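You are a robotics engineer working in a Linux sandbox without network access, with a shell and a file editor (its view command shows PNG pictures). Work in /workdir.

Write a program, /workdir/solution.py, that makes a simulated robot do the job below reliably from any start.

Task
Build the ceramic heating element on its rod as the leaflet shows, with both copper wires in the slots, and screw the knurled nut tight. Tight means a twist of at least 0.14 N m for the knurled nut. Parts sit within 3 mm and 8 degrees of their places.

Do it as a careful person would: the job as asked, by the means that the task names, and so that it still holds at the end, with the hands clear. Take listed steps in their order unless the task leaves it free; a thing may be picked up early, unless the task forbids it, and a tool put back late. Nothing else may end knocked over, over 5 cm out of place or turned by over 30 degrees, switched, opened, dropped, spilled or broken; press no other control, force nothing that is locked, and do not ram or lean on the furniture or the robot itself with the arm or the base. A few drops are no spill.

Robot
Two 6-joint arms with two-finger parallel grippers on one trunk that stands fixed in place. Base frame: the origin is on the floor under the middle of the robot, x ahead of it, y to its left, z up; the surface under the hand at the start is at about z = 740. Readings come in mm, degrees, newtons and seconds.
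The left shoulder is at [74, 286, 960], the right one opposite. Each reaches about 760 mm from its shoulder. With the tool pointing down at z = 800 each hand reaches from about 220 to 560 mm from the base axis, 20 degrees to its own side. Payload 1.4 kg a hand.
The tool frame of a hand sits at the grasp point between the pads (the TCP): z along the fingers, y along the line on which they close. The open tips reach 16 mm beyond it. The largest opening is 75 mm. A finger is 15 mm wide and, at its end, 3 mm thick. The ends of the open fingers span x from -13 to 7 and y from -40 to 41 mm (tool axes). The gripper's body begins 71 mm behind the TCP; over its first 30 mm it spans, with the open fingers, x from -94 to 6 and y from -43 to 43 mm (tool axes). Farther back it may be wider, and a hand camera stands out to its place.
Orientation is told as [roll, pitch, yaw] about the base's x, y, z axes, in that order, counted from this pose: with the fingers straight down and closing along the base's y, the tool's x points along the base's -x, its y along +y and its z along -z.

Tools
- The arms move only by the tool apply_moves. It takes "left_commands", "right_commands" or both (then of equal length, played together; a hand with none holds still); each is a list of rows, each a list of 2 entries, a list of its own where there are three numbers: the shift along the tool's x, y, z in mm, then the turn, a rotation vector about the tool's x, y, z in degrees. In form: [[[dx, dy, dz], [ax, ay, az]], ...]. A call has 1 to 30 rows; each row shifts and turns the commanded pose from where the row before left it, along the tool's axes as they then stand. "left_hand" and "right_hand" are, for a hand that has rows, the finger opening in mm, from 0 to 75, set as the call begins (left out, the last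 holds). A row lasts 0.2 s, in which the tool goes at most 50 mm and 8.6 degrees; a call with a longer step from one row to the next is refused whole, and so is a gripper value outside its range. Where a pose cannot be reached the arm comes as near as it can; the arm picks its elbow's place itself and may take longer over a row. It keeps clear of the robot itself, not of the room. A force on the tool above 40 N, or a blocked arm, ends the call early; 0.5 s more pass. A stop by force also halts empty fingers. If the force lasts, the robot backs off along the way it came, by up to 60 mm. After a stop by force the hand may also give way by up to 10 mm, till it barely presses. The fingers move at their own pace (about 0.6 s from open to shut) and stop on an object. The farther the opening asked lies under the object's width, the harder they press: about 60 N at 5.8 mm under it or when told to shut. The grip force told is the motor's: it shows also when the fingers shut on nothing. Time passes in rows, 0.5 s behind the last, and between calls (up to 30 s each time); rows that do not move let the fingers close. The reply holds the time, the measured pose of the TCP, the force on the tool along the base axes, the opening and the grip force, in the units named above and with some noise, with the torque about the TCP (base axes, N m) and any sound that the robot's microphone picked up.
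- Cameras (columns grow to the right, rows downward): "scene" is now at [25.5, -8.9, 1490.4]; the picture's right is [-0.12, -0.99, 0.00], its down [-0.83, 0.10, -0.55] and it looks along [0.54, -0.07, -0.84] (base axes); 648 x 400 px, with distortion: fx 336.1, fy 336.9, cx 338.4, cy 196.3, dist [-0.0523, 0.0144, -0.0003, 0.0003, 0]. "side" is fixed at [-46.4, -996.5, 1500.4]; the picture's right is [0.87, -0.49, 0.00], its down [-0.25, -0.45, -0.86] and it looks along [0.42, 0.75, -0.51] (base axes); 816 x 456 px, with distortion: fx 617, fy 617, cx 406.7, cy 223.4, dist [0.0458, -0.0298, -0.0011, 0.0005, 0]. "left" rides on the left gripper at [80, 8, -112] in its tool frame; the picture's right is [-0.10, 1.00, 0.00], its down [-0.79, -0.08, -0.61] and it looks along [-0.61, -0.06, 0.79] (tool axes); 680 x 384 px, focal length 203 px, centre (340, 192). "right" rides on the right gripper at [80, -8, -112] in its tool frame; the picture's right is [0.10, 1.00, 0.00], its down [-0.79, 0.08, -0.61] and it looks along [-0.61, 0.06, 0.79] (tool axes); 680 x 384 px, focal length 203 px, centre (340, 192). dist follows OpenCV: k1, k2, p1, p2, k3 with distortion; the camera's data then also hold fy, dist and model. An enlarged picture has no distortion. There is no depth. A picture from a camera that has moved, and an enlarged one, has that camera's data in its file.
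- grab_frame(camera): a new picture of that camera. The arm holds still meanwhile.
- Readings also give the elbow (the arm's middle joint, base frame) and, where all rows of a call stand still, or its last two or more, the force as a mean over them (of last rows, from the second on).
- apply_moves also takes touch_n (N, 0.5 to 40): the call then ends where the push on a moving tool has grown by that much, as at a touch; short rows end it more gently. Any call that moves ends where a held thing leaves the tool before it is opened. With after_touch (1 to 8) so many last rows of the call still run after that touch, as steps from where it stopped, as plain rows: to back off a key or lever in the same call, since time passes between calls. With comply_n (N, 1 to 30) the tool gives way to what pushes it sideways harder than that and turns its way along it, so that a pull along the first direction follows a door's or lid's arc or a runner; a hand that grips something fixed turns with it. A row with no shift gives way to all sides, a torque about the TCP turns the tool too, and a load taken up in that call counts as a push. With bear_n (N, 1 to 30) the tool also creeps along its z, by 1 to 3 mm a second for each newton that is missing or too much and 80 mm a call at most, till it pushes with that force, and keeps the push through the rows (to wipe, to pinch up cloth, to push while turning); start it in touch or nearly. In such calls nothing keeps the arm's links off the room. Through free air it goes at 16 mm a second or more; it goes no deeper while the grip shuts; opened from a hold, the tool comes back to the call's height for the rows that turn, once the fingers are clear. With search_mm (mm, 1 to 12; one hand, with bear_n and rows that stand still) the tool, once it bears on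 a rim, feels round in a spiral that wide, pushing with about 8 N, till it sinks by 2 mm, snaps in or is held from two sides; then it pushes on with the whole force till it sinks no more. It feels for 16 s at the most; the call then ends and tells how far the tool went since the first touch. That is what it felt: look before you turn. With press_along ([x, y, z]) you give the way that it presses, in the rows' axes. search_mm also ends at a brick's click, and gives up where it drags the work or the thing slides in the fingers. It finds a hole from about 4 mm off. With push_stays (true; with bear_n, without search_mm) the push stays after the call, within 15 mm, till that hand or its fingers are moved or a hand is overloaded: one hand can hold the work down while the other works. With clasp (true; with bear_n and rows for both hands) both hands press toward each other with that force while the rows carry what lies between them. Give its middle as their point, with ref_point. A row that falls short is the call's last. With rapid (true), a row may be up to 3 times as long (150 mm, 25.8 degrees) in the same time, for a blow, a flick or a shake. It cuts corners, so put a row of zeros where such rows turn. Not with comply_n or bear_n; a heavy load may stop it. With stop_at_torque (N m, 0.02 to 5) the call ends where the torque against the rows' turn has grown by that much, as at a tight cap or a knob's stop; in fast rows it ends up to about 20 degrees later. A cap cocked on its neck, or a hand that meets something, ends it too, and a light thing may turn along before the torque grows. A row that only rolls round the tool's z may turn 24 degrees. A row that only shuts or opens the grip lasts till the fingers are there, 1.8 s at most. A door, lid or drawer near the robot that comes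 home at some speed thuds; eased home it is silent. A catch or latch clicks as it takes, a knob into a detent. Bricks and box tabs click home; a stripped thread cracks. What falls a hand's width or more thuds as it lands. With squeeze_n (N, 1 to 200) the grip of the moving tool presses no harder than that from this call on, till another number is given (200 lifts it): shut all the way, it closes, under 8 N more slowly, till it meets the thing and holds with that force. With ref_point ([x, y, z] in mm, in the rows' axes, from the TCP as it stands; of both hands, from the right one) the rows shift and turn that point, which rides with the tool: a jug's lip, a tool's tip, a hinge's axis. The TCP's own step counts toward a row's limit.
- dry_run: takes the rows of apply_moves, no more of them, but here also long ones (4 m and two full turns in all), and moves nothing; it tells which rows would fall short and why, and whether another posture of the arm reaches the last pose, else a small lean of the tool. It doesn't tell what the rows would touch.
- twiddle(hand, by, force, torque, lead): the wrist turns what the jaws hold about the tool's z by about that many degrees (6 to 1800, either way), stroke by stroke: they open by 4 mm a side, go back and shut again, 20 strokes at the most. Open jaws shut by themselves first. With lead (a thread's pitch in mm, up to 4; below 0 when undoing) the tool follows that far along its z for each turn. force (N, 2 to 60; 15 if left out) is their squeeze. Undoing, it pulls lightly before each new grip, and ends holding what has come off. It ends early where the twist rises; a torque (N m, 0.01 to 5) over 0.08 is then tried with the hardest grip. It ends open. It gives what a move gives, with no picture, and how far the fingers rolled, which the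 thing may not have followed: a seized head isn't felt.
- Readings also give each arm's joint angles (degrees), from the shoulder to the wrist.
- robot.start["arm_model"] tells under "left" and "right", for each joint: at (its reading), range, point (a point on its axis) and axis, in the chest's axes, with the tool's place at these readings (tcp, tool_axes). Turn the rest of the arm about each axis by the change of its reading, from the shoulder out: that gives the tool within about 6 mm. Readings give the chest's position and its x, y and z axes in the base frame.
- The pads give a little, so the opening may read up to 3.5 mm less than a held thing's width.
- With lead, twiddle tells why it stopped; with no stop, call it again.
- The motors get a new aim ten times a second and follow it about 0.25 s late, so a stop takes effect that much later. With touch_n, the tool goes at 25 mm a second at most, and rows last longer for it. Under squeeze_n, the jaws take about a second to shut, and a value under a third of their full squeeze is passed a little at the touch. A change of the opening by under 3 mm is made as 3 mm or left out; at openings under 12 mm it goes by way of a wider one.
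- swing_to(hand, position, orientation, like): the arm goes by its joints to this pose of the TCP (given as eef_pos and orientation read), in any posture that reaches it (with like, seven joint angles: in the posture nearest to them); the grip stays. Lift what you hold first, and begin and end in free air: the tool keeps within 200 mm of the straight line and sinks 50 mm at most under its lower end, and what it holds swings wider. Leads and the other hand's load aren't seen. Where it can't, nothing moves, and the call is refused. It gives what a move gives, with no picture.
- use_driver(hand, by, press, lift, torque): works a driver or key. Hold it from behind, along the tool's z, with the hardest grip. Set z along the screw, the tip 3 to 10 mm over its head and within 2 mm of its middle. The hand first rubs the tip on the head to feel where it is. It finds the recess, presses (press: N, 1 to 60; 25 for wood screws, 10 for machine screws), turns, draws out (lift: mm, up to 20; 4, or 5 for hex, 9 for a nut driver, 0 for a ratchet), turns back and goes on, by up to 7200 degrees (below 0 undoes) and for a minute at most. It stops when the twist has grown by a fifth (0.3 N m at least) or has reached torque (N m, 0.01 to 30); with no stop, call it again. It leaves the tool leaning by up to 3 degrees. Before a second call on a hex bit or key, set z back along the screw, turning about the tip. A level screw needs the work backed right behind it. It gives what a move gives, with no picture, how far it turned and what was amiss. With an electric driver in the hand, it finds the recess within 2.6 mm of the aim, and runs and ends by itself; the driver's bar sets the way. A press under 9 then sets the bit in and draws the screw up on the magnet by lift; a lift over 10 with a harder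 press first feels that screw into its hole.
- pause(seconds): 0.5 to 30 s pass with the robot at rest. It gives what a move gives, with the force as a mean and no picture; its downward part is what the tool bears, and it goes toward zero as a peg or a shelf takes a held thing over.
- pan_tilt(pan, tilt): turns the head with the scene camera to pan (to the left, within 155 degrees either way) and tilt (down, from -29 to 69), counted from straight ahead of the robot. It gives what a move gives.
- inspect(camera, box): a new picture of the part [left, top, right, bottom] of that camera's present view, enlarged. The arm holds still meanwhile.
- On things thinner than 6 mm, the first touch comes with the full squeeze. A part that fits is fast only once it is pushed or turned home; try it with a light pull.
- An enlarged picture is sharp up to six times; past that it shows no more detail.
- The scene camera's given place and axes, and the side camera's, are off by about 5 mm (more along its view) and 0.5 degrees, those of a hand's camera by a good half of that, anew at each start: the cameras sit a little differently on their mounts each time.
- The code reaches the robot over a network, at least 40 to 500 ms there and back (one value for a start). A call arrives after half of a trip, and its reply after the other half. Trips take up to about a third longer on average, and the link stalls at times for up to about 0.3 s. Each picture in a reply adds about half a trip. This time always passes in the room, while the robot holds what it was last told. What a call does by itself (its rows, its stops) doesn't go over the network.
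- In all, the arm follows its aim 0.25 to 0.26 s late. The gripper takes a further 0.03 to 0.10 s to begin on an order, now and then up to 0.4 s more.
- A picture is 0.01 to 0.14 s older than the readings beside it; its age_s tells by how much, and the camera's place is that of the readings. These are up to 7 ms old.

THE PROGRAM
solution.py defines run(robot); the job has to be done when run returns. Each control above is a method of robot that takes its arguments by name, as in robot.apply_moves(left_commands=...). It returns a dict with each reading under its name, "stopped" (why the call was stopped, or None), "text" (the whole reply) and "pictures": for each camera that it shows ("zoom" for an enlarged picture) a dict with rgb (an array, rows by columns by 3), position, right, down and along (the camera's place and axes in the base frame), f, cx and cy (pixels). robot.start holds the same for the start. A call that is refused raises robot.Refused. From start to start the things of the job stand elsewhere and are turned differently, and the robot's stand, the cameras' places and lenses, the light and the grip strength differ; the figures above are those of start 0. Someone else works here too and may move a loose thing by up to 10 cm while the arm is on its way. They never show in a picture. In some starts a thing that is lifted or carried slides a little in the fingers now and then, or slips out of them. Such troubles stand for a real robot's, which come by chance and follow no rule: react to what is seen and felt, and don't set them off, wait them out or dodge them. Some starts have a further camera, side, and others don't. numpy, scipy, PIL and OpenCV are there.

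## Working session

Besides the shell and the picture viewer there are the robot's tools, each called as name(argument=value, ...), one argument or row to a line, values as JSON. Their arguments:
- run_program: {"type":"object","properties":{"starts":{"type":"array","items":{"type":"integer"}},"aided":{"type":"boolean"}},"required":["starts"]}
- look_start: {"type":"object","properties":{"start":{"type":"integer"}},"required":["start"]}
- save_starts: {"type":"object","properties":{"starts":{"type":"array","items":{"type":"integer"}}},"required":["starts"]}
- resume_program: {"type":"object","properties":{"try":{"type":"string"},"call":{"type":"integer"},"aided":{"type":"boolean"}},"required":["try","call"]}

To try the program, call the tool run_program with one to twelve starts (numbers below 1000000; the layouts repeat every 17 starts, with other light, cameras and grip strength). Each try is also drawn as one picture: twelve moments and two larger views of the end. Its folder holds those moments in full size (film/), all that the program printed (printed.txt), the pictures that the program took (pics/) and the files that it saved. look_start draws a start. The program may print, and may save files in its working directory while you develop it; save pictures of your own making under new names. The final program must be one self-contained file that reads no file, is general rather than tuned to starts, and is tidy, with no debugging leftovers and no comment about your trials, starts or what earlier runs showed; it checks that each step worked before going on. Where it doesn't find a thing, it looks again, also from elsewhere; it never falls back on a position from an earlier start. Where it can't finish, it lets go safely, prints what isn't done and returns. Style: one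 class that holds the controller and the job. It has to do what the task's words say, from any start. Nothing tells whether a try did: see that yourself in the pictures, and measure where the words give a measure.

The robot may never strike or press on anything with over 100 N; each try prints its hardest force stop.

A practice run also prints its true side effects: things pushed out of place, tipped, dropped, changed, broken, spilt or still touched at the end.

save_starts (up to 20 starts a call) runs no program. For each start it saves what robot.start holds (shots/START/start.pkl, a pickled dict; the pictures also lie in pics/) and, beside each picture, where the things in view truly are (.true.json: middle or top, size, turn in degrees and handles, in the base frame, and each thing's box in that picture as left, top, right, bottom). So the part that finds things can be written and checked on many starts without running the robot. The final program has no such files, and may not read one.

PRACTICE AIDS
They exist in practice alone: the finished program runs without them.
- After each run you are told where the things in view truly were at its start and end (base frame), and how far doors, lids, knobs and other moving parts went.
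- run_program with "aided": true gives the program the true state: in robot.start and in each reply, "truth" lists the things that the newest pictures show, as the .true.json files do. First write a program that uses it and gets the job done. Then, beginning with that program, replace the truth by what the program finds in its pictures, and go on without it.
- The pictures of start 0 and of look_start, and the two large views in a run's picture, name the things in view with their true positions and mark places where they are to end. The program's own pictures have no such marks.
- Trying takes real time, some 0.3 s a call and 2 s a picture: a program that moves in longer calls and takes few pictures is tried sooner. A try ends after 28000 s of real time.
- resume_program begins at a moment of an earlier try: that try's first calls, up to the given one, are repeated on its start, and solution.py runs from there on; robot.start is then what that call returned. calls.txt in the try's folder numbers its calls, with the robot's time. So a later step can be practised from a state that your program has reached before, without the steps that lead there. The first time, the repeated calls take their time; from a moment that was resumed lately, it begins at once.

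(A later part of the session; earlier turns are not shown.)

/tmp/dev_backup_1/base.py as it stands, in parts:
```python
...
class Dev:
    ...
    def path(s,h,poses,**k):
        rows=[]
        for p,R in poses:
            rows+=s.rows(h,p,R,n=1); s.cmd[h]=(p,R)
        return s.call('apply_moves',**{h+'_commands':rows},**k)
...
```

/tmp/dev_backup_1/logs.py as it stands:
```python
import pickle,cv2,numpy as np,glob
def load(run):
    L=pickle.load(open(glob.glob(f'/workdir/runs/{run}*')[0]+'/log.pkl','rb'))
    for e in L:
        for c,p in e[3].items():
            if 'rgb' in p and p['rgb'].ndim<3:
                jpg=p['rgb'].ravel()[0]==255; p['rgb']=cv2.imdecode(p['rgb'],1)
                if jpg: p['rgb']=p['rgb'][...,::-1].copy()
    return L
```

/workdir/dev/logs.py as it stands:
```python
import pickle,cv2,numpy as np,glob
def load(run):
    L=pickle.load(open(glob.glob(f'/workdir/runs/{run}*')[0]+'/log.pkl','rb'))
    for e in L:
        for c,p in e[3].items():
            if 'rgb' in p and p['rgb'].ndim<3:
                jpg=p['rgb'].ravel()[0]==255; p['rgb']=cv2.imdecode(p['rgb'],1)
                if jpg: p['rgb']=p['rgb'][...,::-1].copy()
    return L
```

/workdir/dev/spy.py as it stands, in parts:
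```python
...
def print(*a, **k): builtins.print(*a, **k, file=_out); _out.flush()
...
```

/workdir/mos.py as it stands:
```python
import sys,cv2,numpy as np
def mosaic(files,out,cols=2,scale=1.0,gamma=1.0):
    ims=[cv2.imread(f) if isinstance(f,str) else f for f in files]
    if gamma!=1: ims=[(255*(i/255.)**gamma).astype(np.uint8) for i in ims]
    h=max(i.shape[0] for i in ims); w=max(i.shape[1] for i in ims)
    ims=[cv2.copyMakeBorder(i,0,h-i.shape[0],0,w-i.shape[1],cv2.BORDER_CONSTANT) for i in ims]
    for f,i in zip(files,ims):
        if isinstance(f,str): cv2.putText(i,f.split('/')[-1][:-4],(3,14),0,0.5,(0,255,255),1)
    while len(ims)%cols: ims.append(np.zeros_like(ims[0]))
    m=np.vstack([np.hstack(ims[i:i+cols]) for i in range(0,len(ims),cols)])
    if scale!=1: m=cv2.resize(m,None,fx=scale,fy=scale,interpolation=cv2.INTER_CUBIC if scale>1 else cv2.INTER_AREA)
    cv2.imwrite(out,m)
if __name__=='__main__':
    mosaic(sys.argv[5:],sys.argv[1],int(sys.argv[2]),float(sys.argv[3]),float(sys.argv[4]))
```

run_program(
  starts=[1,5,16,0],
  aided=true,
)

```text
start 1: the program ran to its end; ended at 736 s after 411 calls; force stops 0; side effects: none; picture: runs/021_start1/film.png
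truly, at the start (base frame, mm): cold spacer middle [503.0, 117.0, 763.0], turned 6.0 degrees; wound bobbin middle [411.0, 176.0, 766.0], turned 101.0 degrees; wound bobbin middle [479.0, 189.0, 766.0], turned 7.0 degrees; wound bobbin middle [569.0, -74.0, 766.0], turned -65.0 degrees; end disc middle [550.0, -210.0, 767.0], turned -90.0 degrees; thick washer middle [460.0, -110.0, 763.0], turned -90.0 degrees; knurled nut middle [509.0, -163.0, 759.0], turned -168.0 degrees; blue t-shirt middle [472.0, -448.0, 784.0], its own corners (two of the hem, then the upper outer ends) [[378.0, -456.0, 743.0], [482.0, -429.0, 742.0], [391.0, -576.0, 752.0], [403.0, -388.0, 741.0]], the middle of its top edge [582.0, -479.0, 744.0], 12% lying open; element head middle [520.0, 0.0, 833.0], turned -90.0 degrees; element kit board middle [520.0, 0.0, 754.0], turned -90.0 degrees; folded blue t-shirt middle [381.0, -802.0, 769.0], turned -89.0 degrees; folded blue t-shirt middle [387.0, -798.0, 749.0], turned -91.0 degrees
truly, at the end (base frame, mm): cold spacer middle [521.0, -1.0, 789.0], turned 91.0 degrees; wound bobbin middle [520.0, 0.0, 814.0], turned 89.0 degrees; wound bobbin middle [521.0, 0.0, 842.0], turned -91.0 degrees; wound bobbin middle [521.0, 0.0, 870.0], turned -91.0 degrees; end disc middle [521.0, 0.0, 890.0], turned -104.0 degrees; thick washer middle [521.0, 0.0, 898.0], turned -152.0 degrees; knurled nut middle [520.0, 0.0, 908.0], turned -75.0 degrees; blue t-shirt middle [472.0, -448.0, 784.0], its own corners (two of the hem, then the upper outer ends) [[378.0, -456.0, 743.0], [482.0, -429.0, 742.0], [391.0, -576.0, 752.0], [403.0, -388.0, 741.0]], the middle of its top edge [582.0, -479.0, 744.0], 12% lying open

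start 5: the program ran to its end; ended at 1057 s after 571 calls; force stops 0; side effects: none; picture: runs/021_start5/film.png
truly, at the start (base frame, mm): cold spacer middle [567.0, -76.0, 763.0], turned 77.0 degrees; wound bobbin middle [467.0, 259.0, 766.0], turned 63.0 degrees; wound bobbin middle [535.0, 290.0, 754.0], turned 109.0 degrees; wound bobbin middle [620.0, 64.0, 766.0], turned 128.0 degrees; end disc middle [550.0, -210.0, 767.0], turned -90.0 degrees; thick washer middle [460.0, -110.0, 763.0], turned -90.0 degrees; knurled nut middle [505.0, -90.0, 759.0], turned 41.0 degrees; blue t-shirt middle [472.0, -448.0, 784.0], its own corners (two of the hem, then the upper outer ends) [[378.0, -456.0, 743.0], [482.0, -429.0, 742.0], [391.0, -576.0, 752.0], [403.0, -388.0, 741.0]], the middle of its top edge [582.0, -479.0, 744.0], 12% lying open; folded blue t-shirt middle [381.0, -802.0, 769.0], turned -89.0 degrees; folded blue t-shirt middle [387.0, -798.0, 749.0], turned -91.0 degrees
truly, at the end (base frame, mm): cold spacer middle [521.0, 0.0, 789.0], turned 90.0 degrees; wound bobbin middle [520.0, 0.0, 814.0], turned 89.0 degrees; wound bobbin middle [520.0, 0.0, 870.0], turned 93.0 degrees; wound bobbin middle [520.0, -1.0, 842.0], turned 89.0 degrees; end disc middle [520.0, -1.0, 890.0], turned -117.0 degrees; thick washer middle [520.0, -1.0, 898.0], turned -106.0 degrees; knurled nut middle [520.0, 0.0, 908.0], turned 77.0 degrees; blue t-shirt middle [472.0, -448.0, 784.0], its own corners (two of the hem, then the upper outer ends) [[378.0, -456.0, 743.0], [482.0, -429.0, 742.0], [391.0, -576.0, 752.0], [403.0, -388.0, 741.0]], the middle of its top edge [582.0, -479.0, 744.0], 12% lying open

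start 16: the program ran to its end; ended at 1706 s after 646 calls; force stops 0; side effects: none; picture: runs/021_start16/film.png
truly, at the start (base frame, mm): cold spacer middle [659.0, 27.0, 759.0], turned -62.0 degrees; wound bobbin middle [554.0, 206.0, 766.0], turned -111.0 degrees; wound bobbin middle [399.0, 154.0, 766.0], turned 72.0 degrees; wound bobbin middle [468.0, 249.0, 754.0], turned -129.0 degrees; end disc middle [550.0, -260.0, 767.0], turned -90.0 degrees; thick washer middle [460.0, -160.0, 763.0], turned -90.0 degrees; knurled nut middle [496.0, -330.0, 752.0], turned -4.0 degrees; blue t-shirt middle [472.0, -498.0, 784.0], its own corners (two of the hem, then the upper outer ends) [[378.0, -506.0, 743.0], [482.0, -479.0, 742.0], [391.0, -626.0, 752.0], [403.0, -438.0, 741.0]], the middle of its top edge [582.0, -529.0, 744.0], 12% lying open; folded blue t-shirt middle [381.0, -852.0, 769.0], turned -89.0 degrees; folded blue t-shirt middle [387.0, -848.0, 749.0], turned -91.0 degrees
truly, at the end (base frame, mm): cold spacer middle [519.0, -50.0, 789.0], turned -93.0 degrees; wound bobbin middle [519.0, -50.0, 814.0], turned -89.0 degrees; wound bobbin middle [520.0, -50.0, 870.0], turned 87.0 degrees; wound bobbin middle [518.0, -65.0, 842.0], turned 82.0 degrees; end disc middle [550.0, -260.0, 767.0], turned -90.0 degrees; thick washer middle [460.0, -160.0, 763.0], turned -90.0 degrees; knurled nut middle [495.0, -330.0, 752.0], turned -4.0 degrees; blue t-shirt middle [472.0, -498.0, 784.0], its own corners (two of the hem, then the upper outer ends) [[378.0, -506.0, 743.0], [482.0, -479.0, 742.0], [391.0, -626.0, 752.0], [403.0, -438.0, 741.0]], the middle of its top edge [582.0, -529.0, 744.0], 12% lying open

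start 0: the program ran to its end; ended at 15 s after 14 calls; force stops 0; side effects: none; picture: runs/021_start0/film.png
truly, at the start (base frame, mm): cold spacer middle [382.0, 55.0, 760.0], turned 141.0 degrees; wound bobbin middle [493.0, 160.0, 766.0], turned -31.0 degrees; wound bobbin middle [571.0, -28.0, 766.0], turned 73.0 degrees; wound bobbin middle [686.0, -137.0, 757.0], turned -87.0 degrees; end disc middle [550.0, -310.0, 767.0], turned -90.0 degrees; thick washer middle [460.0, -210.0, 763.0], turned -90.0 degrees; knurled nut middle [396.0, -57.0, 759.0], turned -78.0 degrees; element head middle [520.0, -100.0, 833.0], turned -90.0 degrees; element kit board middle [520.0, -100.0, 754.0], turned -90.0 degrees; blue t-shirt middle [472.0, -548.0, 784.0], its own corners (two of the hem, then the upper outer ends) [[378.0, -556.0, 743.0], [482.0, -529.0, 742.0], [391.0, -676.0, 752.0], [403.0, -488.0, 741.0]], the middle of its top edge [582.0, -579.0, 744.0], 12% lying open
truly, at the end (base frame, mm): cold spacer middle [382.0, 55.0, 760.0], turned 141.0 degrees; wound bobbin middle [493.0, 160.0, 766.0], turned -31.0 degrees; wound bobbin middle [571.0, -28.0, 766.0], turned 73.0 degrees; wound bobbin middle [686.0, -137.0, 757.0], turned -87.0 degrees; end disc middle [550.0, -310.0, 767.0], turned -90.0 degrees; thick washer middle [460.0, -210.0, 763.0], turned -90.0 degrees; knurled nut middle [396.0, -57.0, 759.0], turned -78.0 degrees; blue t-shirt middle [472.0, -548.0, 784.0], its own corners (two of the hem, then the upper outer ends) [[378.0, -556.0, 743.0], [482.0, -529.0, 742.0], [391.0, -676.0, 752.0], [403.0, -488.0, 741.0]], the middle of its top edge [582.0, -579.0, 744.0], 12% lying open
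```

```bash
cd /workdir && for n in 0 1 5 16; do echo == $n; grep -E "STEP|Setback|SEAT|PLAN|ENTER|TWIST|SURVEY|!!|Trace|Error|built|Not done|SET DOWN" runs/021_start$n/out.txt | cut -c1-220 | head -70; done
```

```text
== 0
Traceback (most recent call last):
RuntimeError: the kit's board is not in sight
Not done: put on the cold spacer, put on the wound bobbin, put on the wound bobbin, put on the wound bobbin, put on the end disc, put on the thick washer, put on the knurled nut, tighten the nut.
== 1
[5 5s] STEP 0 0
[13 5s] SURVEY [('sher', 466, -112, 763), (' nut', 516, -165, 759), ('bbin', 576, -75, 766), ('bbin', 415, 176, 766), ('disc', 558, -212, 767), ('acer', 508, 117, 763), ('bbin', 483, 189, 766)]
[14 5s] PLAN cold spacer [508. 117. 763.] left direct yaw -94 lean 46 cost 0.4 [ 3.  0. 10.] 2.1
[39 65s] ENTER cold spacer True [-0.4 -0.9 -4.9]
[49 80s] SEAT cold spacer 0.58 off 3.0 [ 1.7  1.7  1.9 -0.4 -0.2  1.2] [(520, 1, 789, 92, 0)] [(520, 0, 833, -90, 0)]
[49 80s] STEP 1 0
[50 80s] PLAN wound bobbin [415. 176. 766.] left direct yaw -19 lean 46 cost 0.0 [ 3.  0. 10.] 3.5
[75 129s] ENTER wound bobbin True [-0.1 -1.2 -7.5]
[85 144s] SEAT wound bobbin 0.68 off 2.7 [ 1.5  0.9  2.2 -0.2 -0.2  0.1] [(520, 0, 814, 90, 0)] [(520, -1, 833, -90, 0)]
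[85 144s] STEP 2 0
[86 144s] PLAN wound bobbin [483. 189. 766.] left direct yaw 63 lean 46 cost 0.2 [ 3. -0. 10.] 2.2
[110 190s] ENTER wound bobbin True [-0.9 -2.2 -8.4]
[120 204s] SEAT wound bobbin 0.62 off 2.9 [ 1.7  0.6  2.4 -0.5 -0.3 -0.8] [(520, -1, 842, -90, 0)] [(520, -1, 833, -90, 0)]
[120 204s] STEP 3 0
[121 204s] PLAN wound bobbin [576. -75. 766.] right direct yaw 42 lean 46 cost 0.5 [ 3. -0. 10.] 1.1
[147 258s] ENTER wound bobbin True [ 0.7  0.1 -8.4]
[156 270s] SEAT wound bobbin 0.67 off 2.7 [ 1.2  1.   2.6 -0.6 -0.1 -0.3] [(520, 0, 870, -90, 0)] [(520, -1, 833, -90, 0)]
[156 270s] STEP 4 0
[157 270s] PLAN end disc [ 558. -212.  767.] right direct yaw 46 lean 46 cost 0.0 [ 3.  0. 10.] 1.1
[184 326s] ENTER end disc True [-0.8  0.9 -5. ]
[189 334s] SEAT end disc 0.6 off 2.7 [ 2.   1.1  1.5 -0.9 -0.4  0. ] [(520, -1, 890, -103, 0)] [(520, -1, 833, -90, 0)]
[189 334s] STEP 5 0
[190 334s] PLAN thick washer [ 466. -112.  763.] right direct yaw 91 lean 46 cost 1.0 [ 3.  0. 10.] 1.3
[211 370s] ENTER thick washer True [-0.3 -0.1 -9.9]
[215 376s] SEAT thick washer 0.78 off 3.3 [ 2.4  1.   2.  -0.  -1.8  0. ] [(521, -1, 898, -149, 0)] [(520, -1, 833, -90, 0)]
[215 376s] STEP 6 0
[216 376s] PLAN knurled nut [ 516. -165.  759.] right direct yaw -31 lean 46 cost 0.5 [ 5. -0. 13.] 0.9
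[247 441s] ENTER knurled nut True [ 2.6  2.9 -9.7]
[251 448s] SEAT knurled nut 0.77 off 4.6 [ 3.5  1.5  2.6 -0.6 -0.1  0.1] [(520, 0, 914, -133, 0)] [(520, 0, 833, -91, 0)]
[251 448s] STEP 7 0
[406 729s] TWIST 0.45 friction 0.035 [-0.09, 0.07, 0.18, 0.15, 0.19, 0.19, 0.49]
[411 735s] SEAT knurled nut 0.79 off 1.5 [ 0.5  1.4  0.2 -0.4 -0.   0. ] [(520, 0, 908, -75, 0)] [(520, 0, 833, -91, 0)]
The element is built and its nut is tight.
== 5
[5 4s] STEP 0 0
[13 4s] SURVEY [('sher', 463, -112, 763), ('acer', 571, -78, 763), ('bbin', 539, 288, 754), (' nut', 508, -92, 759), ('disc', 554, -213, 767), ('bbin', 624, 62, 766), ('bbin', 470, 258, 766)]
[14 4s] PLAN cold spacer [571. -78. 763.] right direct yaw 23 lean 42 cost 2.1 [ 3.  0. 10.] 2.0
[39 70s] ENTER cold spacer True [ 0.4 -1.3 -7.8]
[49 87s] SEAT cold spacer 0.59 off 3.4 [ 2.  -2.3  1.6 -0.3 -0.3 -0.1] [(520, 0, 789, 90, 0)] [(520, 0, 833, -90, 0)]
[49 87s] STEP 1 0
[50 87s] PLAN wound bobbin [470. 258. 766.] left direct yaw -12 lean 46 cost 0.2 [ 3.  0. 10.] 5.1
[76 147s] ENTER wound bobbin True [-0.6 -0.4 -9.1]
[87 166s] SEAT wound bobbin 0.66 off 2.9 [ 1.4 -2.   1.8 -0.2 -0.1 -0.6] [(520, 0, 814, 90, 0)] [(520, 0, 833, -90, 0)]
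[87 166s] STEP 2 0
[88 166s] PLAN wound bobbin [624.  62. 766.] left direct yaw -5 lean 46 cost 1.2 [ 3.  0. 10.] 4.5
[114 227s] ENTER wound bobbin True [-0.1 -0.8 -6.9]
[124 243s] SEAT wound bobbin 0.64 off 3.2 [ 1.4 -2.2  2.1 -0.4  0.2 -0.4] [(520, 0, 842, 90, 0)] [(520, 0, 833, -90, 0)]
[124 243s] STEP 3 0
[125 243s] PLAN wound bobbin [539. 288. 754.] left REGRASP yaw 0 lean 0 cost 7.0 [ 3.  0. 10.] 3.9
[136 270s] SET DOWN
[148 288s] SEAT wound bobbin 0.48 off 15.3 [-11.   -2.  -10.6   0.1   2.1   0.1] [(520, 0, 842, 90, 0)] [(520, 0, 833, -90, 0)]
[148 288s] STEP 3 1
[154 288s] SURVEY [('sher', 463, -112, 763), (' nut', 508, -92, 759), ('bbin', 507, 225, 766), ('disc', 554, -213, 767)]
[155 288s] PLAN wound bobbin [507. 225. 766.] left direct yaw -10 lean 46 cost 0.0 [ 3. -0. 10.] 1.3
[182 355s] ENTER wound bobbin True [-1.  -0.1 -9.2]
[191 369s] SEAT wound bobbin 0.7 off 2.6 [ 0.9 -1.8  2.  -0.4  0.   3.7] [(520, 0, 870, 94, 0)] [(520, 0, 833, -90, 0)]
[191 369s] STEP 4 0
[192 369s] PLAN end disc [ 554. -213.  767.] right direct yaw 58 lean 46 cost 0.0 [ 3.  0. 10.] 1.2
[215 415s] ENTER end disc True [-1.  -1.1 -9.8]
[221 425s] SEAT end disc 0.62 off 2.7 [ 1.9 -2.   0.7 -0.6 -0.4 -0.1] [(519, 0, 890, -115, 0)] [(520, 0, 833, -90, 0)]
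[221 425s] STEP 5 0
[222 425s] PLAN thick washer [ 463. -112.  763.] right direct yaw 43 lean 46 cost 1.0 [ 3.  0. 10.] 1.3
Setback: the thick washer sits badly in the fingers
[237 452s] SET DOWN
[249 471s] SEAT thick washer -0.12 off 4.9 [ -0.1  -4.9  -0.2   0.6 -11.7  -0.2] [(451, -205, 754, 176, 0)] [(520, 0, 833, -90, 0)]
[249 471s] STEP 5 1
[252 471s] SURVEY [('sher', 454, -206, 754), (' nut', 508, -92, 759)]
[253 471s] PLAN thick washer [ 454. -206.  754.] right direct yaw -47 lean 46 cost 8.1 [ 5.  0. 14.] 3.2
[282 532s] ENTER thick washer False [-2.1  2.2 -0.5]
[295 552s] ENTER thick washer False [-3.8  4.8 -0.7]
[309 578s] ENTER thick washer False [-5.3  5.8 -1.1]
[323 613s] ENTER thick washer True [ 1.2 -2.4 -7.5]
[329 623s] SEAT thick washer 0.79 off 2.8 [ 1.8 -1.4  1.7  0.5 -6.  -0.1] [(520, 0, 898, -104, 0)] [(520, 0, 833, -90, 0)]
[329 623s] STEP 6 0
[330 623s] PLAN knurled nut [508. -92. 759.] right direct yaw 25 lean 46 cost 0.5 [ 5.  0. 13.] 1.0
[359 685s] ENTER knurled nut True [-2.5 -0.6 -8.7]
[363 693s] SEAT knurled nut 0.71 off 4.4 [ 3.4 -1.4  2.4 -0.3 -0.2 -0.1] [(520, 0, 914, 19, 0)] [(520, 0, 833, -90, 0)]
[363 693s] STEP 7 0
[524 995s] TWIST 0.05 friction 0.05 [0.01, 0.01, 0.03, 0.03, 0.01, -0.01, 0.05, 0.02, 0.03, 0.06, 0.07, 0.08, 0.0, 0.04, 0.04, 0.03, 0.07, 0.03, 0.06, 0.06, 0.05, 0.1, 0.08, 0.02, -0.01]
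[553 1031s] TWIST 0.02 friction 0.05 [-0.05, 0.04, 0.01, 0.03, 0.03, 0.02, 0.05, 0.04, 0.03, 0.05, -0.01, 0.05, 0.02, 0.05, -0.01, 0.0, 0.01, 0.01, 0.01, 0.04, 0.05, 0.04, 0.05, 0.04, 0.07]
[566 1049s] TWIST 0.35 friction 0.05 [-0.01, 0.08, 0.08, 0.1, 0.16, 0.16, 0.27, 0.22, 0.4]
[571 1056s] SEAT knurled nut 0.73 off 2.1 [ 0.3 -2.1 -0.2 -0.9  0.2 -0.1] [(520, 0, 908, 77, 0)] [(520, 0, 833, -91, 0)]
The element is built and its nut is tight.
== 16
[5 4s] STEP 0 0
[25 4s] SURVEY [('sher', 462, -153, 763), ('disc', 553, -252, 767), ('bbin', 552, 211, 766), ('bbin', 467, 253, 754), ('bbin', 399, 158, 766), ('acer', 658, 34, 759), (' nut', 498, -320, 755)]
[26 4s] PLAN cold spacer [658.  34. 759.] left REGRASP yaw -12 lean 46 cost 7.6 [ 3. -0. 10.] 1.9
[36 40s] SET DOWN
[48 58s] SEAT cold spacer 0.06 off 10.2 [ -5.7   7.2  -4.3  16.8   5.2 162.8] [(596, 125, 763, -122, 0)] [(520, -50, 833, -90, 0)]
[48 58s] STEP 0 1
[66 58s] SURVEY [('sher', 462, -153, 763), ('disc', 553, -252, 767), ('acer', 594, 131, 763), ('bbin', 552, 211, 766), ('bbin', 467, 253, 754), ('bbin', 399, 158, 766), (' nut', 491, -316, 765)]
[67 58s] PLAN cold spacer [594. 131. 763.] left direct yaw -54 lean 42 cost 0.5 [ 3.  0. 10.] 1.0
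[94 128s] ENTER cold spacer True [-0.9 -0.2 -4.2]
[104 144s] SEAT cold spacer 0.54 off 1.9 [ 1.6  1.4 -0.1 -0.1  0.3 -2. ] [(519, -50, 789, -92, 0)] [(520, -50, 833, -90, 0)]
[104 144s] STEP 1 0
[105 144s] PLAN wound bobbin [399. 158. 766.] right direct yaw 6 lean 46 cost 0.0 [ 3.  0. 10.] 3.4
  !! stopped 117 apply_moves stopped in row 5 (right hand): the held thing left the tool; the commanded pose is now the measured one
Setback: stopped in row 5 (right hand): the held thing left the tool; the commanded pose is now the measured one
[119 178s] SET DOWN
[131 194s] SEAT wound bobbin 0.14 off 21.2 [-1.4 21.  -2.1 -0.1  0.8 57.5] [(554, 206, 766, -111, 0)] [(520, -50, 833, -90, 0)]
[131 194s] STEP 1 1
[138 194s] SURVEY [('sher', 462, -153, 763), ('bbin', 357, 163, 758), ('disc', 553, -252, 767), ('bbin', 552, 211, 766), (' nut', 497, -320, 755), ('bbin', 467, 253, 754)]
[139 194s] PLAN wound bobbin [552. 211. 766.] left direct yaw -34 lean 46 cost 0.3 [ 3.  0. 10.] 8.6
  !! stopped 150 apply_moves stopped in row 5 (left hand): the held thing left the tool; the commanded pose is now the measured one
  !! sound 150 heard: thud
Setback: stopped in row 5 (left hand): the held thing left the tool; the commanded pose is now the measured one
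[152 228s] SET DOWN
[165 245s] SEAT wound bobbin 0.14 off 15.6 [-12.3   1.8  -9.4  -2.    3.1  -2.9] [(548, 203, 766, -115, 0)] [(520, -50, 833, -90, 0)]
[165 245s] STEP 1 2
[173 245s] SURVEY [('sher', 462, -153, 763), ('bbin', 357, 163, 758), ('disc', 553, -252, 767), ('bbin', 546, 209, 766), ('bbin', 467, 253, 754), (' nut', 497, -320, 755)]
[174 245s] PLAN wound bobbin [546. 209. 766.] left direct yaw -35 lean 46 cost 0.4 [ 3.  0. 10.] 9.4
[202 312s] ENTER wound bobbin True [ -0.1  -0.9 -10.8]
[213 328s] SEAT wound bobbin 0.65 off 2.6 [ 2.4  1.8 -0.4 -0.2 -0.5  1.1] [(520, -49, 814, -89, 0)] [(520, -50, 833, -90, 0)]
[213 328s] STEP 2 0
[214 328s] PLAN wound bobbin [467. 253. 754.] left direct yaw 83 lean 42 cost 6.2 [ 4.  0. 12.] 7.5
[244 404s] ENTER wound bobbin True [-0.7 -0.9 -9.2]
[252 416s] SEAT wound bobbin 0.74 off 12.3 [  0.5 -12.3  -0.3   0.2   0.1 170.2] [(518, -64, 842, 80, 0)] [(520, -50, 833, -90, 0)]
[252 416s] STEP 2 1
[272 416s] SURVEY [('sher', 462, -153, 763), ('bbin', 357, 163, 758), ('disc', 553, -252, 767), (' nut', 497, -320, 755)]
[273 416s] PLAN wound bobbin [357. 163. 758.] right REGRASP yaw 15 lean 46 cost 9.8 [ 3.  0. 10.] 18.0
[287 554s] SET DOWN
[298 571s] SEAT wound bobbin 0.73 off 12.3 [  0.5 -12.3  -0.2   0.    0.1  -9.7] [(518, -64, 842, 80, 0)] [(520, -50, 833, -90, 0)]
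[298 571s] STEP 2 2
[318 571s] SURVEY [('sher', 462, -153, 763), ('bbin', 445, -253, 766), ('disc', 553, -252, 767), (' nut', 497, -320, 755)]
[319 571s] PLAN wound bobbin [ 445. -253.  766.] right direct yaw -11 lean 46 cost 0.0 [ 3. -0. 10.] 6.4
[345 725s] ENTER wound bobbin True [-0.3 -1.4 -8.1]
[355 740s] SEAT wound bobbin 0.63 off 19.2 [13.6  0.8 13.9  0.2 -0.4 -2.9] [(518, -65, 842, 82, 0)] [(520, -50, 833, -90, 0)]
[355 740s] STEP 2 3
[389 834s] SURVEY [('sher', 462, -153, 763), ('disc', 553, -252, 767), (' nut', 497, -320, 755), ('bbin', 411, 192, 770)]
[392 834s] PLAN wound bobbin [411. 192. 770.] left REGRASP yaw -107 lean 24 cost 10.9 [ 3.  0. 10.] 6.2
Setback: the wound bobbin is not where it was
[398 895s] SEAT wound bobbin 0.63 off 19.1 [13.5  0.9 13.9  0.2 -0.1 -2.8] [(518, -65, 842, 82, 0)] [(520, -50, 833, -90, 0)]
[398 895s] STEP 2 4
[437 1003s] SURVEY [('sher', 462, -153, 763), ('disc', 553, -252, 767), (' nut', 497, -320, 755), ('bbin', 411, 192, 770)]
[445 1003s] PLAN wound bobbin [411. 192. 770.] left REGRASP yaw -47 lean 34 cost 15.2 [ 4.  0. 12.] 8.2
Setback: the wound bobbin is not where it was
[451 1075s] SEAT wound bobbin 0.64 off 19.1 [13.4  0.8 14.   0.2 -0.1 -2.9] [(518, -65, 842, 82, 0)] [(520, -50, 833, -90, 0)]
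[451 1075s] STEP 2 5
[484 1171s] SURVEY [('sher', 462, -153, 763), ('disc', 553, -252, 767), (' nut', 497, -320, 755), ('bbin', 411, 192, 770)]
[491 1171s] PLAN wound bobbin [411. 192. 770.] left REGRASP yaw -107 lean 24 cost 14.9 [ 3.  0. 10.] 8.0
Setback: the wound bobbin is not where it was
[497 1231s] SEAT wound bobbin 0.64 off 19.1 [13.4  0.9 13.9  0.2  0.1 -2.9] [(518, -65, 842, 82, 0)] [(520, -50, 833, -90, 0)]
[497 1231s] STEP 2 6
[533 1322s] SURVEY [('sher', 462, -153, 763), ('disc', 553, -252, 767), (' nut', 497, -320, 755), ('bbin', 411, 192, 770)]
[541 1322s] PLAN wound bobbin [411. 192. 770.] left REGRASP yaw -101 lean 42 cost 16.0 [ 3. -0. 10.] 10.7
Setback: the wound bobbin is not where it was
[547 1390s] SEAT wound bobbin 0.64 off 19.0 [13.4  0.8 13.8  0.1  0.4 -2.9] [(518, -65, 842, 82, 0)] [(520, -50, 833, -90, 0)]
[547 1390s] STEP 2 7
[582 1489s] SURVEY [('sher', 462, -153, 763), ('disc', 553, -252, 767), (' nut', 497, -320, 755), ('bbin', 411, 192, 770)]
[590 1489s] PLAN wound bobbin [411. 192. 770.] left REGRASP yaw -53 lean 12 cost 17.2 [ 3.  0. 10.] 10.1
Setback: the wound bobbin is not where it was
[596 1553s] SEAT wound bobbin 0.64 off 19.1 [13.5  0.9 13.9  0.2 -0.  -2.9] [(518, -65, 842, 82, 0)] [(520, -50, 833, -90, 0)]
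[596 1553s] STEP 2 8
[632 1645s] SURVEY [('sher', 462, -153, 763), ('disc', 553, -252, 767), (' nut', 497, -320, 755), ('bbin', 411, 192, 770)]
```

```bash
cd /workdir && ls runs/021_start0/pics; python3 mos.py /tmp/a.png 2 1.2 1 runs/021_start0/pics/*zoom.png; sed -n '/\[214 328s/,/STEP 2 1/p' runs/021_start16/out.txt | cut -c1-230; sed -n '/\[105 144s/,/STEP 1 2/p' runs/021_start16/out.txt | grep -v found | cut -c1-230
```

```text
000_left.json
000_left.png
000_right.json
000_right.png
000_scene.json
000_scene.png
000_side.json
000_side.png
005_scene.json
005_scene.png
006_zoom.json
006_zoom.png
008_scene.json
008_scene.png
009_zoom.json
009_zoom.png
011_scene.json
011_scene.png
012_zoom.json
012_zoom.png
014_scene.json
014_scene.png
015_zoom.json
015_zoom.png
[214 328s] PLAN wound bobbin [467. 253. 754.] left direct yaw 83 lean 42 cost 6.2 [ 4.  0. 12.] 7.5
[216 337s] sight l bobbin 30 sc 0.75 ag 0.79 st 0.11 [  6.7 -10.9   4.4   0.   -2.9   0.1] grip [41.1 -4.8 39.5] gap 56.4 [(468, 249, 754, -129, 0)]
[219 343s] sight l bobbin 6 sc 0.65 ag 0.61 st 0.09 [-1.9  1.2  0.6 -0.3  0.1  0.1] grip [ 7.7  0.9 22.1] gap 56.4 [(468, 249, 754, -129, 0)]
[221 350s]   settle 2 True [-0.1 -0.6  0.7 -0.1  0.1 -0.1]
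[222 350s] sight l bobbin 6 sc 0.62 ag 0.58 st 0.08 [-0.6  0.9 -0.5 -0.  -0.   0.1] grip [ 3.6  0.3 13.7] gap 56.4 [(468, 249, 754, -129, 0)]
[225 354s] sight l bobbin 8 sc 0.68 ag 0.69 st 0.08 [ 4.1 -1.1  0.5 -0.2  0.   1.3] grip [ 4.  -3.2 13.8] gap 34.5 [(468, 250, 800, -128, 1)]
[227 360s] sight l bobbin 8 sc 0.68 ag 0.68 st 0.05 [ 0.   0.  -0.4  0.1  0.1 -0.1] grip [ 3.9 -3.2 14.1] gap 34.5 [(519, -36, 952, 90, 3)]
[228 360s]   rod fit 0.72 [ 12.6 -41.   -6.1   0.9  -0.3  -3.6]
[232 375s]   settle 3 True [ 1.2 -0.5  2.9 -0.2 -0.1 -0. ]
[233 375s] sight l bobbin 8 sc 0.68 ag 0.68 st 0.07 [-0.2  0.5 -0.6  0.   0.   0. ] grip [ 3.9 -3.2 14.1] gap 34.5 [(536, -77, 921, 86, 3)]
[234 375s]   rod fit 0.62 [  2.5 -28.3   1.    3.    0.7  -1. ]
[235 375s]   rod fit 0.37 [  2.6 -28.3   1.    3.    0.7  -1. ]
[235 375s]   tip moved [ 0.   0.1 -0.1] az -62 err(fwd,left,up) [-15.7   2.6  14. ] (520, -50, 833, -90, 0)
[242 402s]   settle 7 False [ 0.5  0.5 -6.9  0.4  0.7  0. ]
[244 404s] sight l bobbin 8 sc 0.68 ag 0.66 st 0.05 [-0.3  0.7 -0.3  0.9  0.5 -0. ] grip [ 4.1 -3.2 13.8] gap 34.5 [(524, -65, 907, 88, 8)]
[244 404s] ENTER wound bobbin True [-0.7 -0.9 -9.2]
[245 406s]   lower [19. 30.] True [519.8 -66.1 907.2] lag -7.1 [-0.3, 1.5, -1.5]
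[246 407s]   lower [ 9. 10.] True [519.9 -66.4 898.5] lag -6.7 [2.4, -1.4, -0.8]
[248 410s]   lower [39.2 30. ] False [521.4 -68.8 869.7] lag 6.4 [0.6, -0.2, 3.3]
[252 416s] SEAT wound bobbin 0.74 off 12.3 [  0.5 -12.3  -0.3   0.2   0.1 170.2] [(518, -64, 842, 80, 0)] [(520, -50, 833, -90, 0)]
[252 416s] STEP 2 1
[105 144s] PLAN wound bobbin [399. 158. 766.] right direct yaw 6 lean 46 cost 0.0 [ 3.  0. 10.] 3.4
[107 151s] sight r bobbin 30 sc 0.80 ag 0.70 st 0.02 [ 0.7  5.3  5.9 -0.1 -1.   0.7] grip [31.   6.8 40.4] gap 56.0 [(399, 154, 766, 72, 0)]
[110 156s] sight r bobbin 6 sc 0.72 ag 0.67 st 0.04 [ 0.7 -0.4  0.1 -0.1  0.2 -0.4] grip [ 8.1  1.6 15.9] gap 56.0 [(399, 154, 766, 72, 0)]
[114 171s]   settle 4 True [ 0.1 -0.3  0.4 -0.2  0.1 -0. ]
[115 171s] sight r bobbin 6 sc 0.83 ag 0.76 st 0.03 [ 0.5 -0.3  0.3  0.1  0.1 -0.1] grip [2.8 0.5 9.9] gap 56.0 [(399, 154, 766, 72, 0)]
  !! stopped 117 apply_moves stopped in row 5 (right hand): the held thing left the tool; the commanded pose is now the measured one
Setback: stopped in row 5 (right hand): the held thing left the tool; the commanded pose is now the measured one
[119 178s] SET DOWN
[126 188s]   lower [27.6  6. ] True [ 438.  -244.4  774.4] lag 3.4 [0.8, 1.0, 0.9]
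[131 194s] SEAT wound bobbin 0.14 off 21.2 [-1.4 21.  -2.1 -0.1  0.8 57.5] [(554, 206, 766, -111, 0)] [(520, -50, 833, -90, 0)]
[131 194s] STEP 1 1
[138 194s] SURVEY [('sher', 462, -153, 763), ('bbin', 357, 163, 758), ('disc', 553, -252, 767), ('bbin', 552, 211, 766), (' nut', 497, -320, 755), ('bbin', 467, 253, 754)]
[139 194s] PLAN wound bobbin [552. 211. 766.] left direct yaw -34 lean 46 cost 0.3 [ 3.  0. 10.] 8.6
[141 211s] sight l bobbin 30 sc 0.69 ag 0.66 st 0.02 [-0.9 -9.1 11.1 -0.7 -2.3  0.4] grip [21.  -8.3 38.2] gap 55.7 [(554, 206, 766, -111, 0)]
[144 217s] sight l bobbin 6 sc 0.77 ag 0.74 st 0.02 [-1.5  1.5  0.1 -0.   0.1  0.3] grip [12.4  0.9 14.7] gap 55.7 [(554, 206, 766, -111, 0)]
[145 221s]   settle 1 True [-0.3 -0.1 -1.2 -0.1  0.1  0.1]
[146 221s] sight l bobbin 6 sc 0.77 ag 0.75 st 0.10 [ 0.   0.5  0.1  0.  -0.1  0.1] grip [1.4 0.5 8.9] gap 55.7 [(554, 206, 766, -111, 0)]
[149 225s] sight l bobbin 8 sc 0.75 ag 0.73 st 0.06 [-1.9 -3.1  0.1 -0.  -0.1 -0.7] grip [ 1.8 -3.2  8.8] gap 35.1 [(544, 204, 808, -112, 2)]
  !! stopped 150 apply_moves stopped in row 5 (left hand): the held thing left the tool; the commanded pose is now the measured one
  !! sound 150 heard: thud
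Setback: stopped in row 5 (left hand): the held thing left the tool; the commanded pose is now the measured one
[152 228s] SET DOWN
[160 238s]   lower [31.1  6. ] True [557.4 140.7 776.9] lag 9.2 [0.8, 0.5, 1.2]
[165 245s] SEAT wound bobbin 0.14 off 15.6 [-12.3   1.8  -9.4  -2.    3.1  -2.9] [(548, 203, 766, -115, 0)] [(520, -50, 833, -90, 0)]
[165 245s] STEP 1 2
```

View /tmp/a.png

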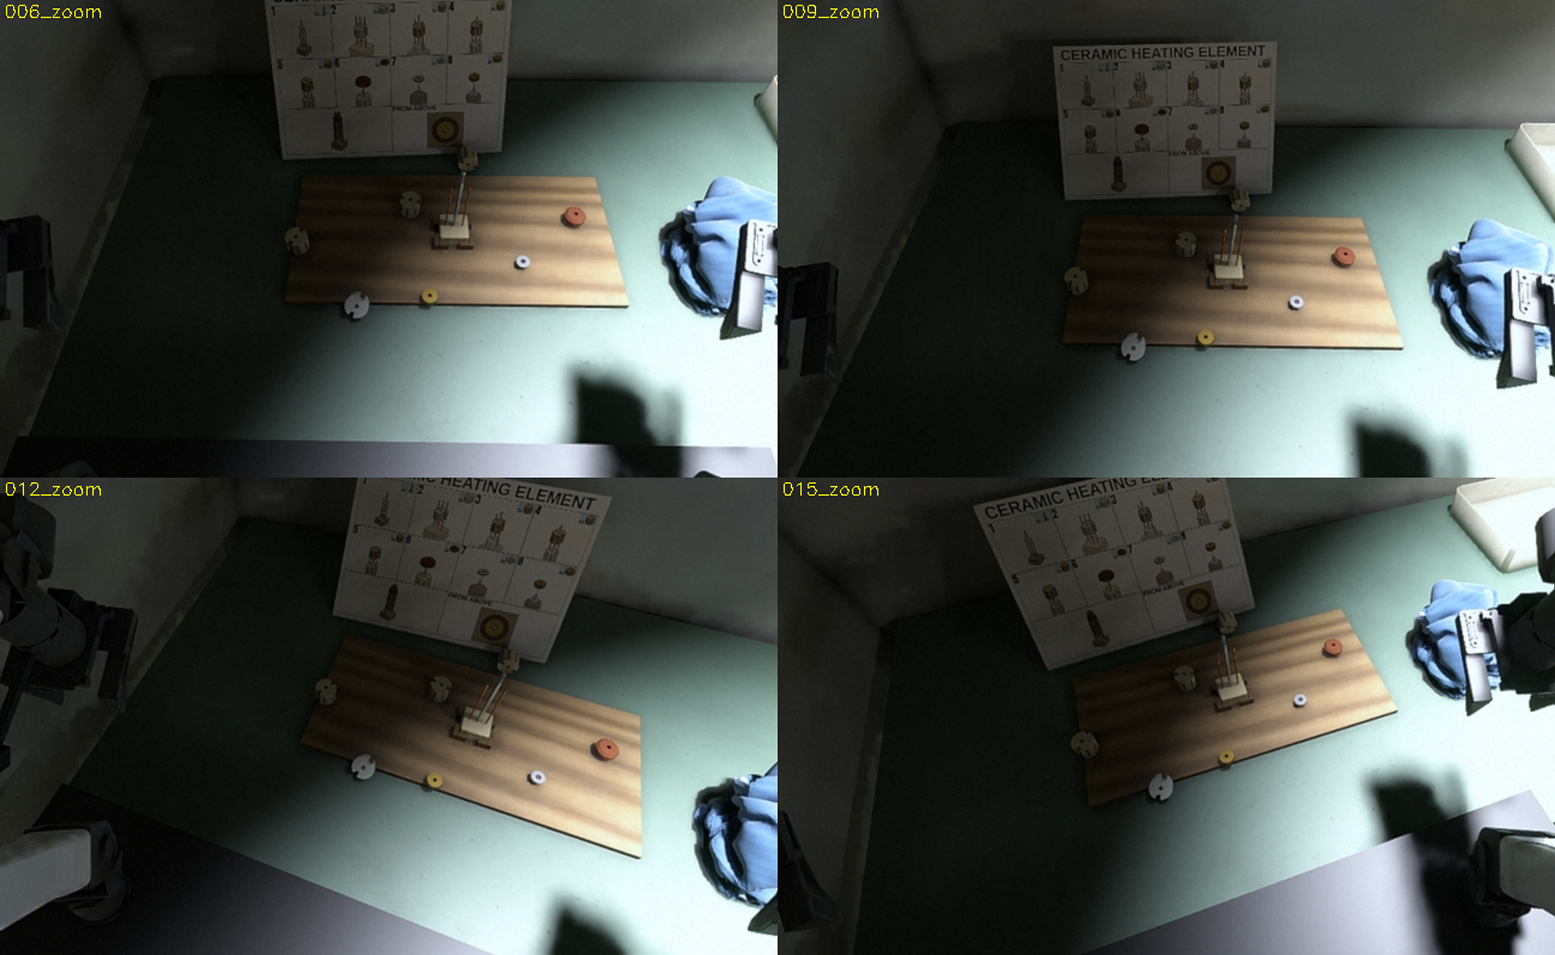

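```bash
cd /workdir && python3 mos.py /tmp/b.png 2 1.1 1 runs/021_start16/v0228_rod.jpg runs/021_start16/v0234_rod.jpg runs/021_start16/v0235_rod.jpg runs/021_start16/v0244_bbin.jpg runs/021_start16/v0252_seat.jpg runs/021_start16/v0233_bbin.jpg; python3 - <<'EOF'
import sys; sys.path.insert(0,'dev')
from lib import *
L=load('021_start16')
for i in list(range(116,121))+list(range(149,153)):
    e=L[i]; r=e[2]; print(i,e[0],{k:v for k,v in e[1].items() if 'commands' not in k},r.get('right_finger_gap'),r.get('right_finger_force'),r.get('left_finger_gap'),r.get('left_finger_force'),r.get('stopped'))
print(L[117][2]['text']); print(L[150][2]['text'])
for i in range(226,250):
    e=L[i]; r=e[2]; print(i,e[0],r.get('left_eef_pos'),r.get('left_force'),r.get('left_joint angles'),[(t['name'][-4:],t['centre'],t['tilt']) for t in r.get('truth',[]) if t['name'] in('element head',) or t['centre'][2]>830])
EOF
```

```text
116 apply_moves {'squeeze_n': 22, 'right_hand': 0.0} 34.6 19.4 60.7 0.0 None
117 apply_moves {} 22.8 0.0 60.7 0.0 stopped in row 5 (right hand): the held thing left the tool; the commanded pose is now the measured one
118 apply_moves {'left_hand': 60.7} 5.6 0.2 60.7 0.1 None
119 apply_moves {'right_hand': 50.0} 50.0 0.0 60.7 0.0 None
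120 apply_moves {} 50.0 0.0 60.7 0.1 None
149 inspect {'camera': 'left', 'box': [268.6088547099796, 131.1782966716125, 415.24797168288273, 213.9862686092519]} None None None None None
150 apply_moves {} 50.0 0.1 23.5 0.0 stopped in row 5 (left hand): the held thing left the tool; the commanded pose is now the measured one
151 apply_moves {'left_hand': 50.0} 50.0 0.0 50.5 0.0 None
152 apply_moves {'right_hand': 50.0} 50.0 0.0 50.5 0.1 None
t: 175.6
left_eef_pos: [229.5, 368.8, 998.1]
left_orientation: [0.2, -14.8, 15.0]
left_force: [1.1, 0.1, -0.2]
left_moment: [0.02, 0.04, 0.05]
left_finger_gap: 60.7
left_finger_force: 0.0
left_joint angles: [-21.9, -23.4, 0.0, 118.2, 70.5, 88.4, -6.7]
left_elbow: [-19.1, 268.0, 1202.0]
right_eef_pos: [394.3, 161.1, 827.2]
right_orientation: [-1.6, -46.4, 7.1]
right_force: [0.4, 0.2, -0.3]
right_moment: [0.05, 0.02, 0.01]
right_finger_gap: 22.8
right_finger_force: 0.0
right_joint angles: [61.7, 55.4, 0.0, 64.9, 29.7, 127.3, 45.0]
right_elbow: [172.0, -91.0, 1110.0]
right joints allow a turn about the tool's z of: [70.0, -170.0]
chest position: [0.0, -0.2, 960.0]
chest axes: [[1.0, 0.0, 0.0], [0.0, 1.0, 0.0], [0.0, 0.0, 1.0]]
head pan, tilt: [0.0, 55.0]
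stopped in row 5 (right hand): the held thing left the tool; the commanded pose is now the measured one
t: 226.5
left_eef_pos: [544.9, 206.0, 965.1]
left_orientation: [0.4, -47.4, -33.7]
left_force: [0.5, -0.3, 0.3]
left_moment: [-0.03, 0.01, -0.01]
left_finger_gap: 23.5
left_finger_force: 0.0
left_joint angles: [6.1, 19.9, 0.0, 94.2, 21.8, 70.4, -19.5]
left_elbow: [169.1, 288.0, 1208.0]
right_eef_pos: [227.7, -371.3, 992.4]
right_orientation: [-0.1, -14.3, -15.2]
right_force: [-0.2, 1.1, -0.4]
right_moment: [0.0, 0.0, 0.02]
right_finger_gap: 50.0
right_finger_force: 0.1
right_joint angles: [-22.9, -23.3, 0.0, 119.3, 69.7, 88.2, -7.4]
right_elbow: [-17.9, -266.9, 1203.1]
left joints allow a turn about the tool's z of: [100.0, -140.0]
chest position: [0.0, -0.2, 960.0]
chest axes: [[1.0, 0.0, 0.0], [0.0, 1.0, 0.0], [0.0, 0.0, 1.0]]
head pan, tilt: [0.0, 55.0]
heard: thud
stopped in row 5 (left hand): the held thing left the tool; the commanded pose is now the measured one
226 apply_moves [514.8, -34.5, 977.4] [-1.3, -0.1, -0.7] [32.8, 41.3, 0.0, 55.9, 43.4, 73.0, -19.5] [('bbin', [519.0, -36.0, 952.0], 3), ('head', [520.0, -50.0, 833.0], 0), ('flet', [810.0, 44.0, 873.0], 0)]
227 inspect None None None [('bbin', [519.0, -36.0, 952.0], 3), ('head', [520.0, -50.0, 833.0], 0), ('flet', [810.0, 44.0, 873.0], 0)]
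228 inspect None None None [('bbin', [519.0, -36.0, 952.0], 3), ('head', [520.0, -50.0, 833.0], 0), ('flet', [810.0, 44.0, 873.0], 0)]
229 apply_moves [530.3, -75.3, 956.0] [-3.1, 1.4, -0.3] [35.4, 56.4, 0.0, 33.3, 51.7, 73.0, -20.8] [('bbin', [536.0, -72.0, 929.0], 3), ('head', [520.0, -50.0, 833.0], 0), ('flet', [810.0, 44.0, 873.0], 0)]
230 apply_moves [530.9, -76.5, 940.5] [-1.3, 0.3, -1.7] [35.5, 56.8, 0.0, 35.7, 49.5, 73.3, -21.1] [('bbin', [535.0, -76.0, 913.0], 4), ('head', [520.0, -50.0, 833.0], 0), ('flet', [810.0, 44.0, 873.0], 0)]
231 apply_moves [529.3, -77.6, 937.4] [-0.6, 0.3, -1.6] [35.6, 56.8, 0.0, 36.3, 49.2, 73.0, -21.2] [('bbin', [534.0, -76.0, 910.0], 4), ('head', [520.0, -50.0, 833.0], 0), ('flet', [810.0, 44.0, 873.0], 0)]
232 apply_moves [531.9, -78.7, 948.9] [0.5, 0.1, -0.3] [35.5, 56.8, 0.0, 34.3, 50.1, 72.8, -21.3] [('bbin', [536.0, -77.0, 921.0], 3), ('head', [520.0, -50.0, 833.0], 0), ('flet', [810.0, 44.0, 873.0], 0)]
233 inspect None None None [('bbin', [536.0, -77.0, 921.0], 3), ('head', [520.0, -50.0, 833.0], 0), ('flet', [810.0, 44.0, 873.0], 0)]
234 inspect None None None [('bbin', [536.0, -77.0, 921.0], 3), ('head', [520.0, -50.0, 833.0], 0), ('flet', [810.0, 44.0, 873.0], 0)]
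235 inspect None None None [('bbin', [536.0, -77.0, 921.0], 3), ('head', [520.0, -50.0, 833.0], 0), ('flet', [810.0, 44.0, 873.0], 0)]
236 apply_moves [521.8, -68.1, 958.8] [0.5, -0.9, -0.5] [35.9, 52.5, 0.0, 39.3, 50.4, 75.4, -19.9] [('bbin', [526.0, -67.0, 932.0], 5), ('head', [520.0, -50.0, 833.0], 0), ('flet', [810.0, 44.0, 873.0], 0)]
237 apply_moves [520.6, -66.0, 953.1] [-0.4, 0.6, -0.6] [35.9, 51.7, 0.0, 42.0, 49.0, 75.7, -19.8] [('bbin', [526.0, -64.0, 927.0], 6), ('head', [520.0, -50.0, 833.0], 0), ('flet', [810.0, 44.0, 873.0], 0)]
238 apply_moves [523.2, -68.0, 952.4] [-2.5, 2.4, -1.2] [35.9, 52.4, 0.0, 40.9, 48.8, 75.9, -19.5] [('bbin', [528.0, -67.0, 926.0], 6), ('head', [520.0, -50.0, 833.0], 0), ('flet', [810.0, 44.0, 873.0], 0)]
239 apply_moves [521.6, -68.9, 942.2] [-0.6, -0.2, -1.6] [36.0, 52.6, 0.0, 42.6, 47.6, 75.7, -19.6] [('bbin', [526.0, -68.0, 915.0], 7), ('head', [520.0, -48.0, 833.0], 1), ('flet', [810.0, 44.0, 873.0], 0)]
240 apply_moves [517.0, -65.5, 946.5] [-0.2, 0.3, -0.9] [36.0, 52.2, 0.0, 42.1, 49.6, 75.5, -19.5] [('bbin', [521.0, -65.0, 920.0], 7), ('head', [520.0, -50.0, 833.0], 0), ('flet', [810.0, 44.0, 873.0], 0)]
241 apply_moves [518.4, -66.1, 947.4] [-1.0, 1.0, -0.9] [36.0, 52.4, 0.0, 41.6, 49.7, 75.7, -19.6] [('bbin', [522.0, -65.0, 921.0], 7), ('head', [520.0, -50.0, 833.0], 0), ('flet', [810.0, 44.0, 873.0], 0)]
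242 apply_moves [521.5, -66.2, 941.4] [0.6, 0.2, -1.1] [35.8, 53.3, 0.0, 41.2, 49.2, 75.7, -19.6] [('bbin', [525.0, -66.0, 914.0], 7), ('head', [522.0, -50.0, 834.0], 1), ('flet', [810.0, 44.0, 873.0], 0)]
243 apply_moves [520.7, -66.0, 933.2] [0.5, -0.6, 0.1] [35.9, 53.5, 0.0, 42.5, 48.4, 75.7, -19.6] [('bbin', [524.0, -65.0, 907.0], 8), ('head', [522.0, -50.0, 833.0], 1), ('flet', [810.0, 44.0, 873.0], 0)]
244 inspect None None None [('bbin', [524.0, -65.0, 907.0], 8), ('head', [522.0, -50.0, 833.0], 1), ('flet', [810.0, 44.0, 873.0], 0)]
245 apply_moves [519.8, -66.1, 907.2] [-0.3, 1.5, -1.5] [35.9, 53.8, 0.0, 47.4, 44.1, 75.6, -19.6] [('bbin', [523.0, -65.0, 881.0], 9), ('head', [522.0, -50.0, 833.0], 1), ('flet', [810.0, 44.0, 873.0], 0)]
246 apply_moves [519.9, -66.4, 898.5] [2.4, -1.4, -0.8] [35.9, 53.9, 0.0, 49.2, 42.3, 75.6, -19.6] [('bbin', [523.0, -65.0, 872.0], 9), ('head', [522.0, -50.0, 834.0], 1), ('flet', [810.0, 44.0, 873.0], 0)]
247 apply_moves [519.9, -67.2, 871.3] [0.2, -0.4, -0.7] [36.0, 54.2, 0.0, 55.0, 35.9, 75.5, -19.6] [('bbin', [524.0, -66.0, 845.0], 8), ('head', [523.0, -51.0, 834.0], 2), ('flet', [810.0, 44.0, 873.0], 0)]
248 apply_moves [521.4, -68.8, 869.7] [0.6, -0.2, 3.3] [35.9, 53.6, 0.0, 56.9, 33.4, 75.2, -19.6] [('bbin', [525.0, -68.0, 844.0], 7), ('head', [524.0, -53.0, 835.0], 3), ('flet', [810.0, 44.0, 873.0], 0)]
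249 apply_moves [521.6, -68.2, 869.1] [-0.6, 0.3, 0.7] [35.9, 53.6, 0.0, 57.0, 33.4, 75.4, -19.6] [('bbin', [518.0, -64.0, 842.0], 0), ('head', [520.0, -50.0, 833.0], 0), ('flet', [810.0, 44.0, 873.0], 0)]
```

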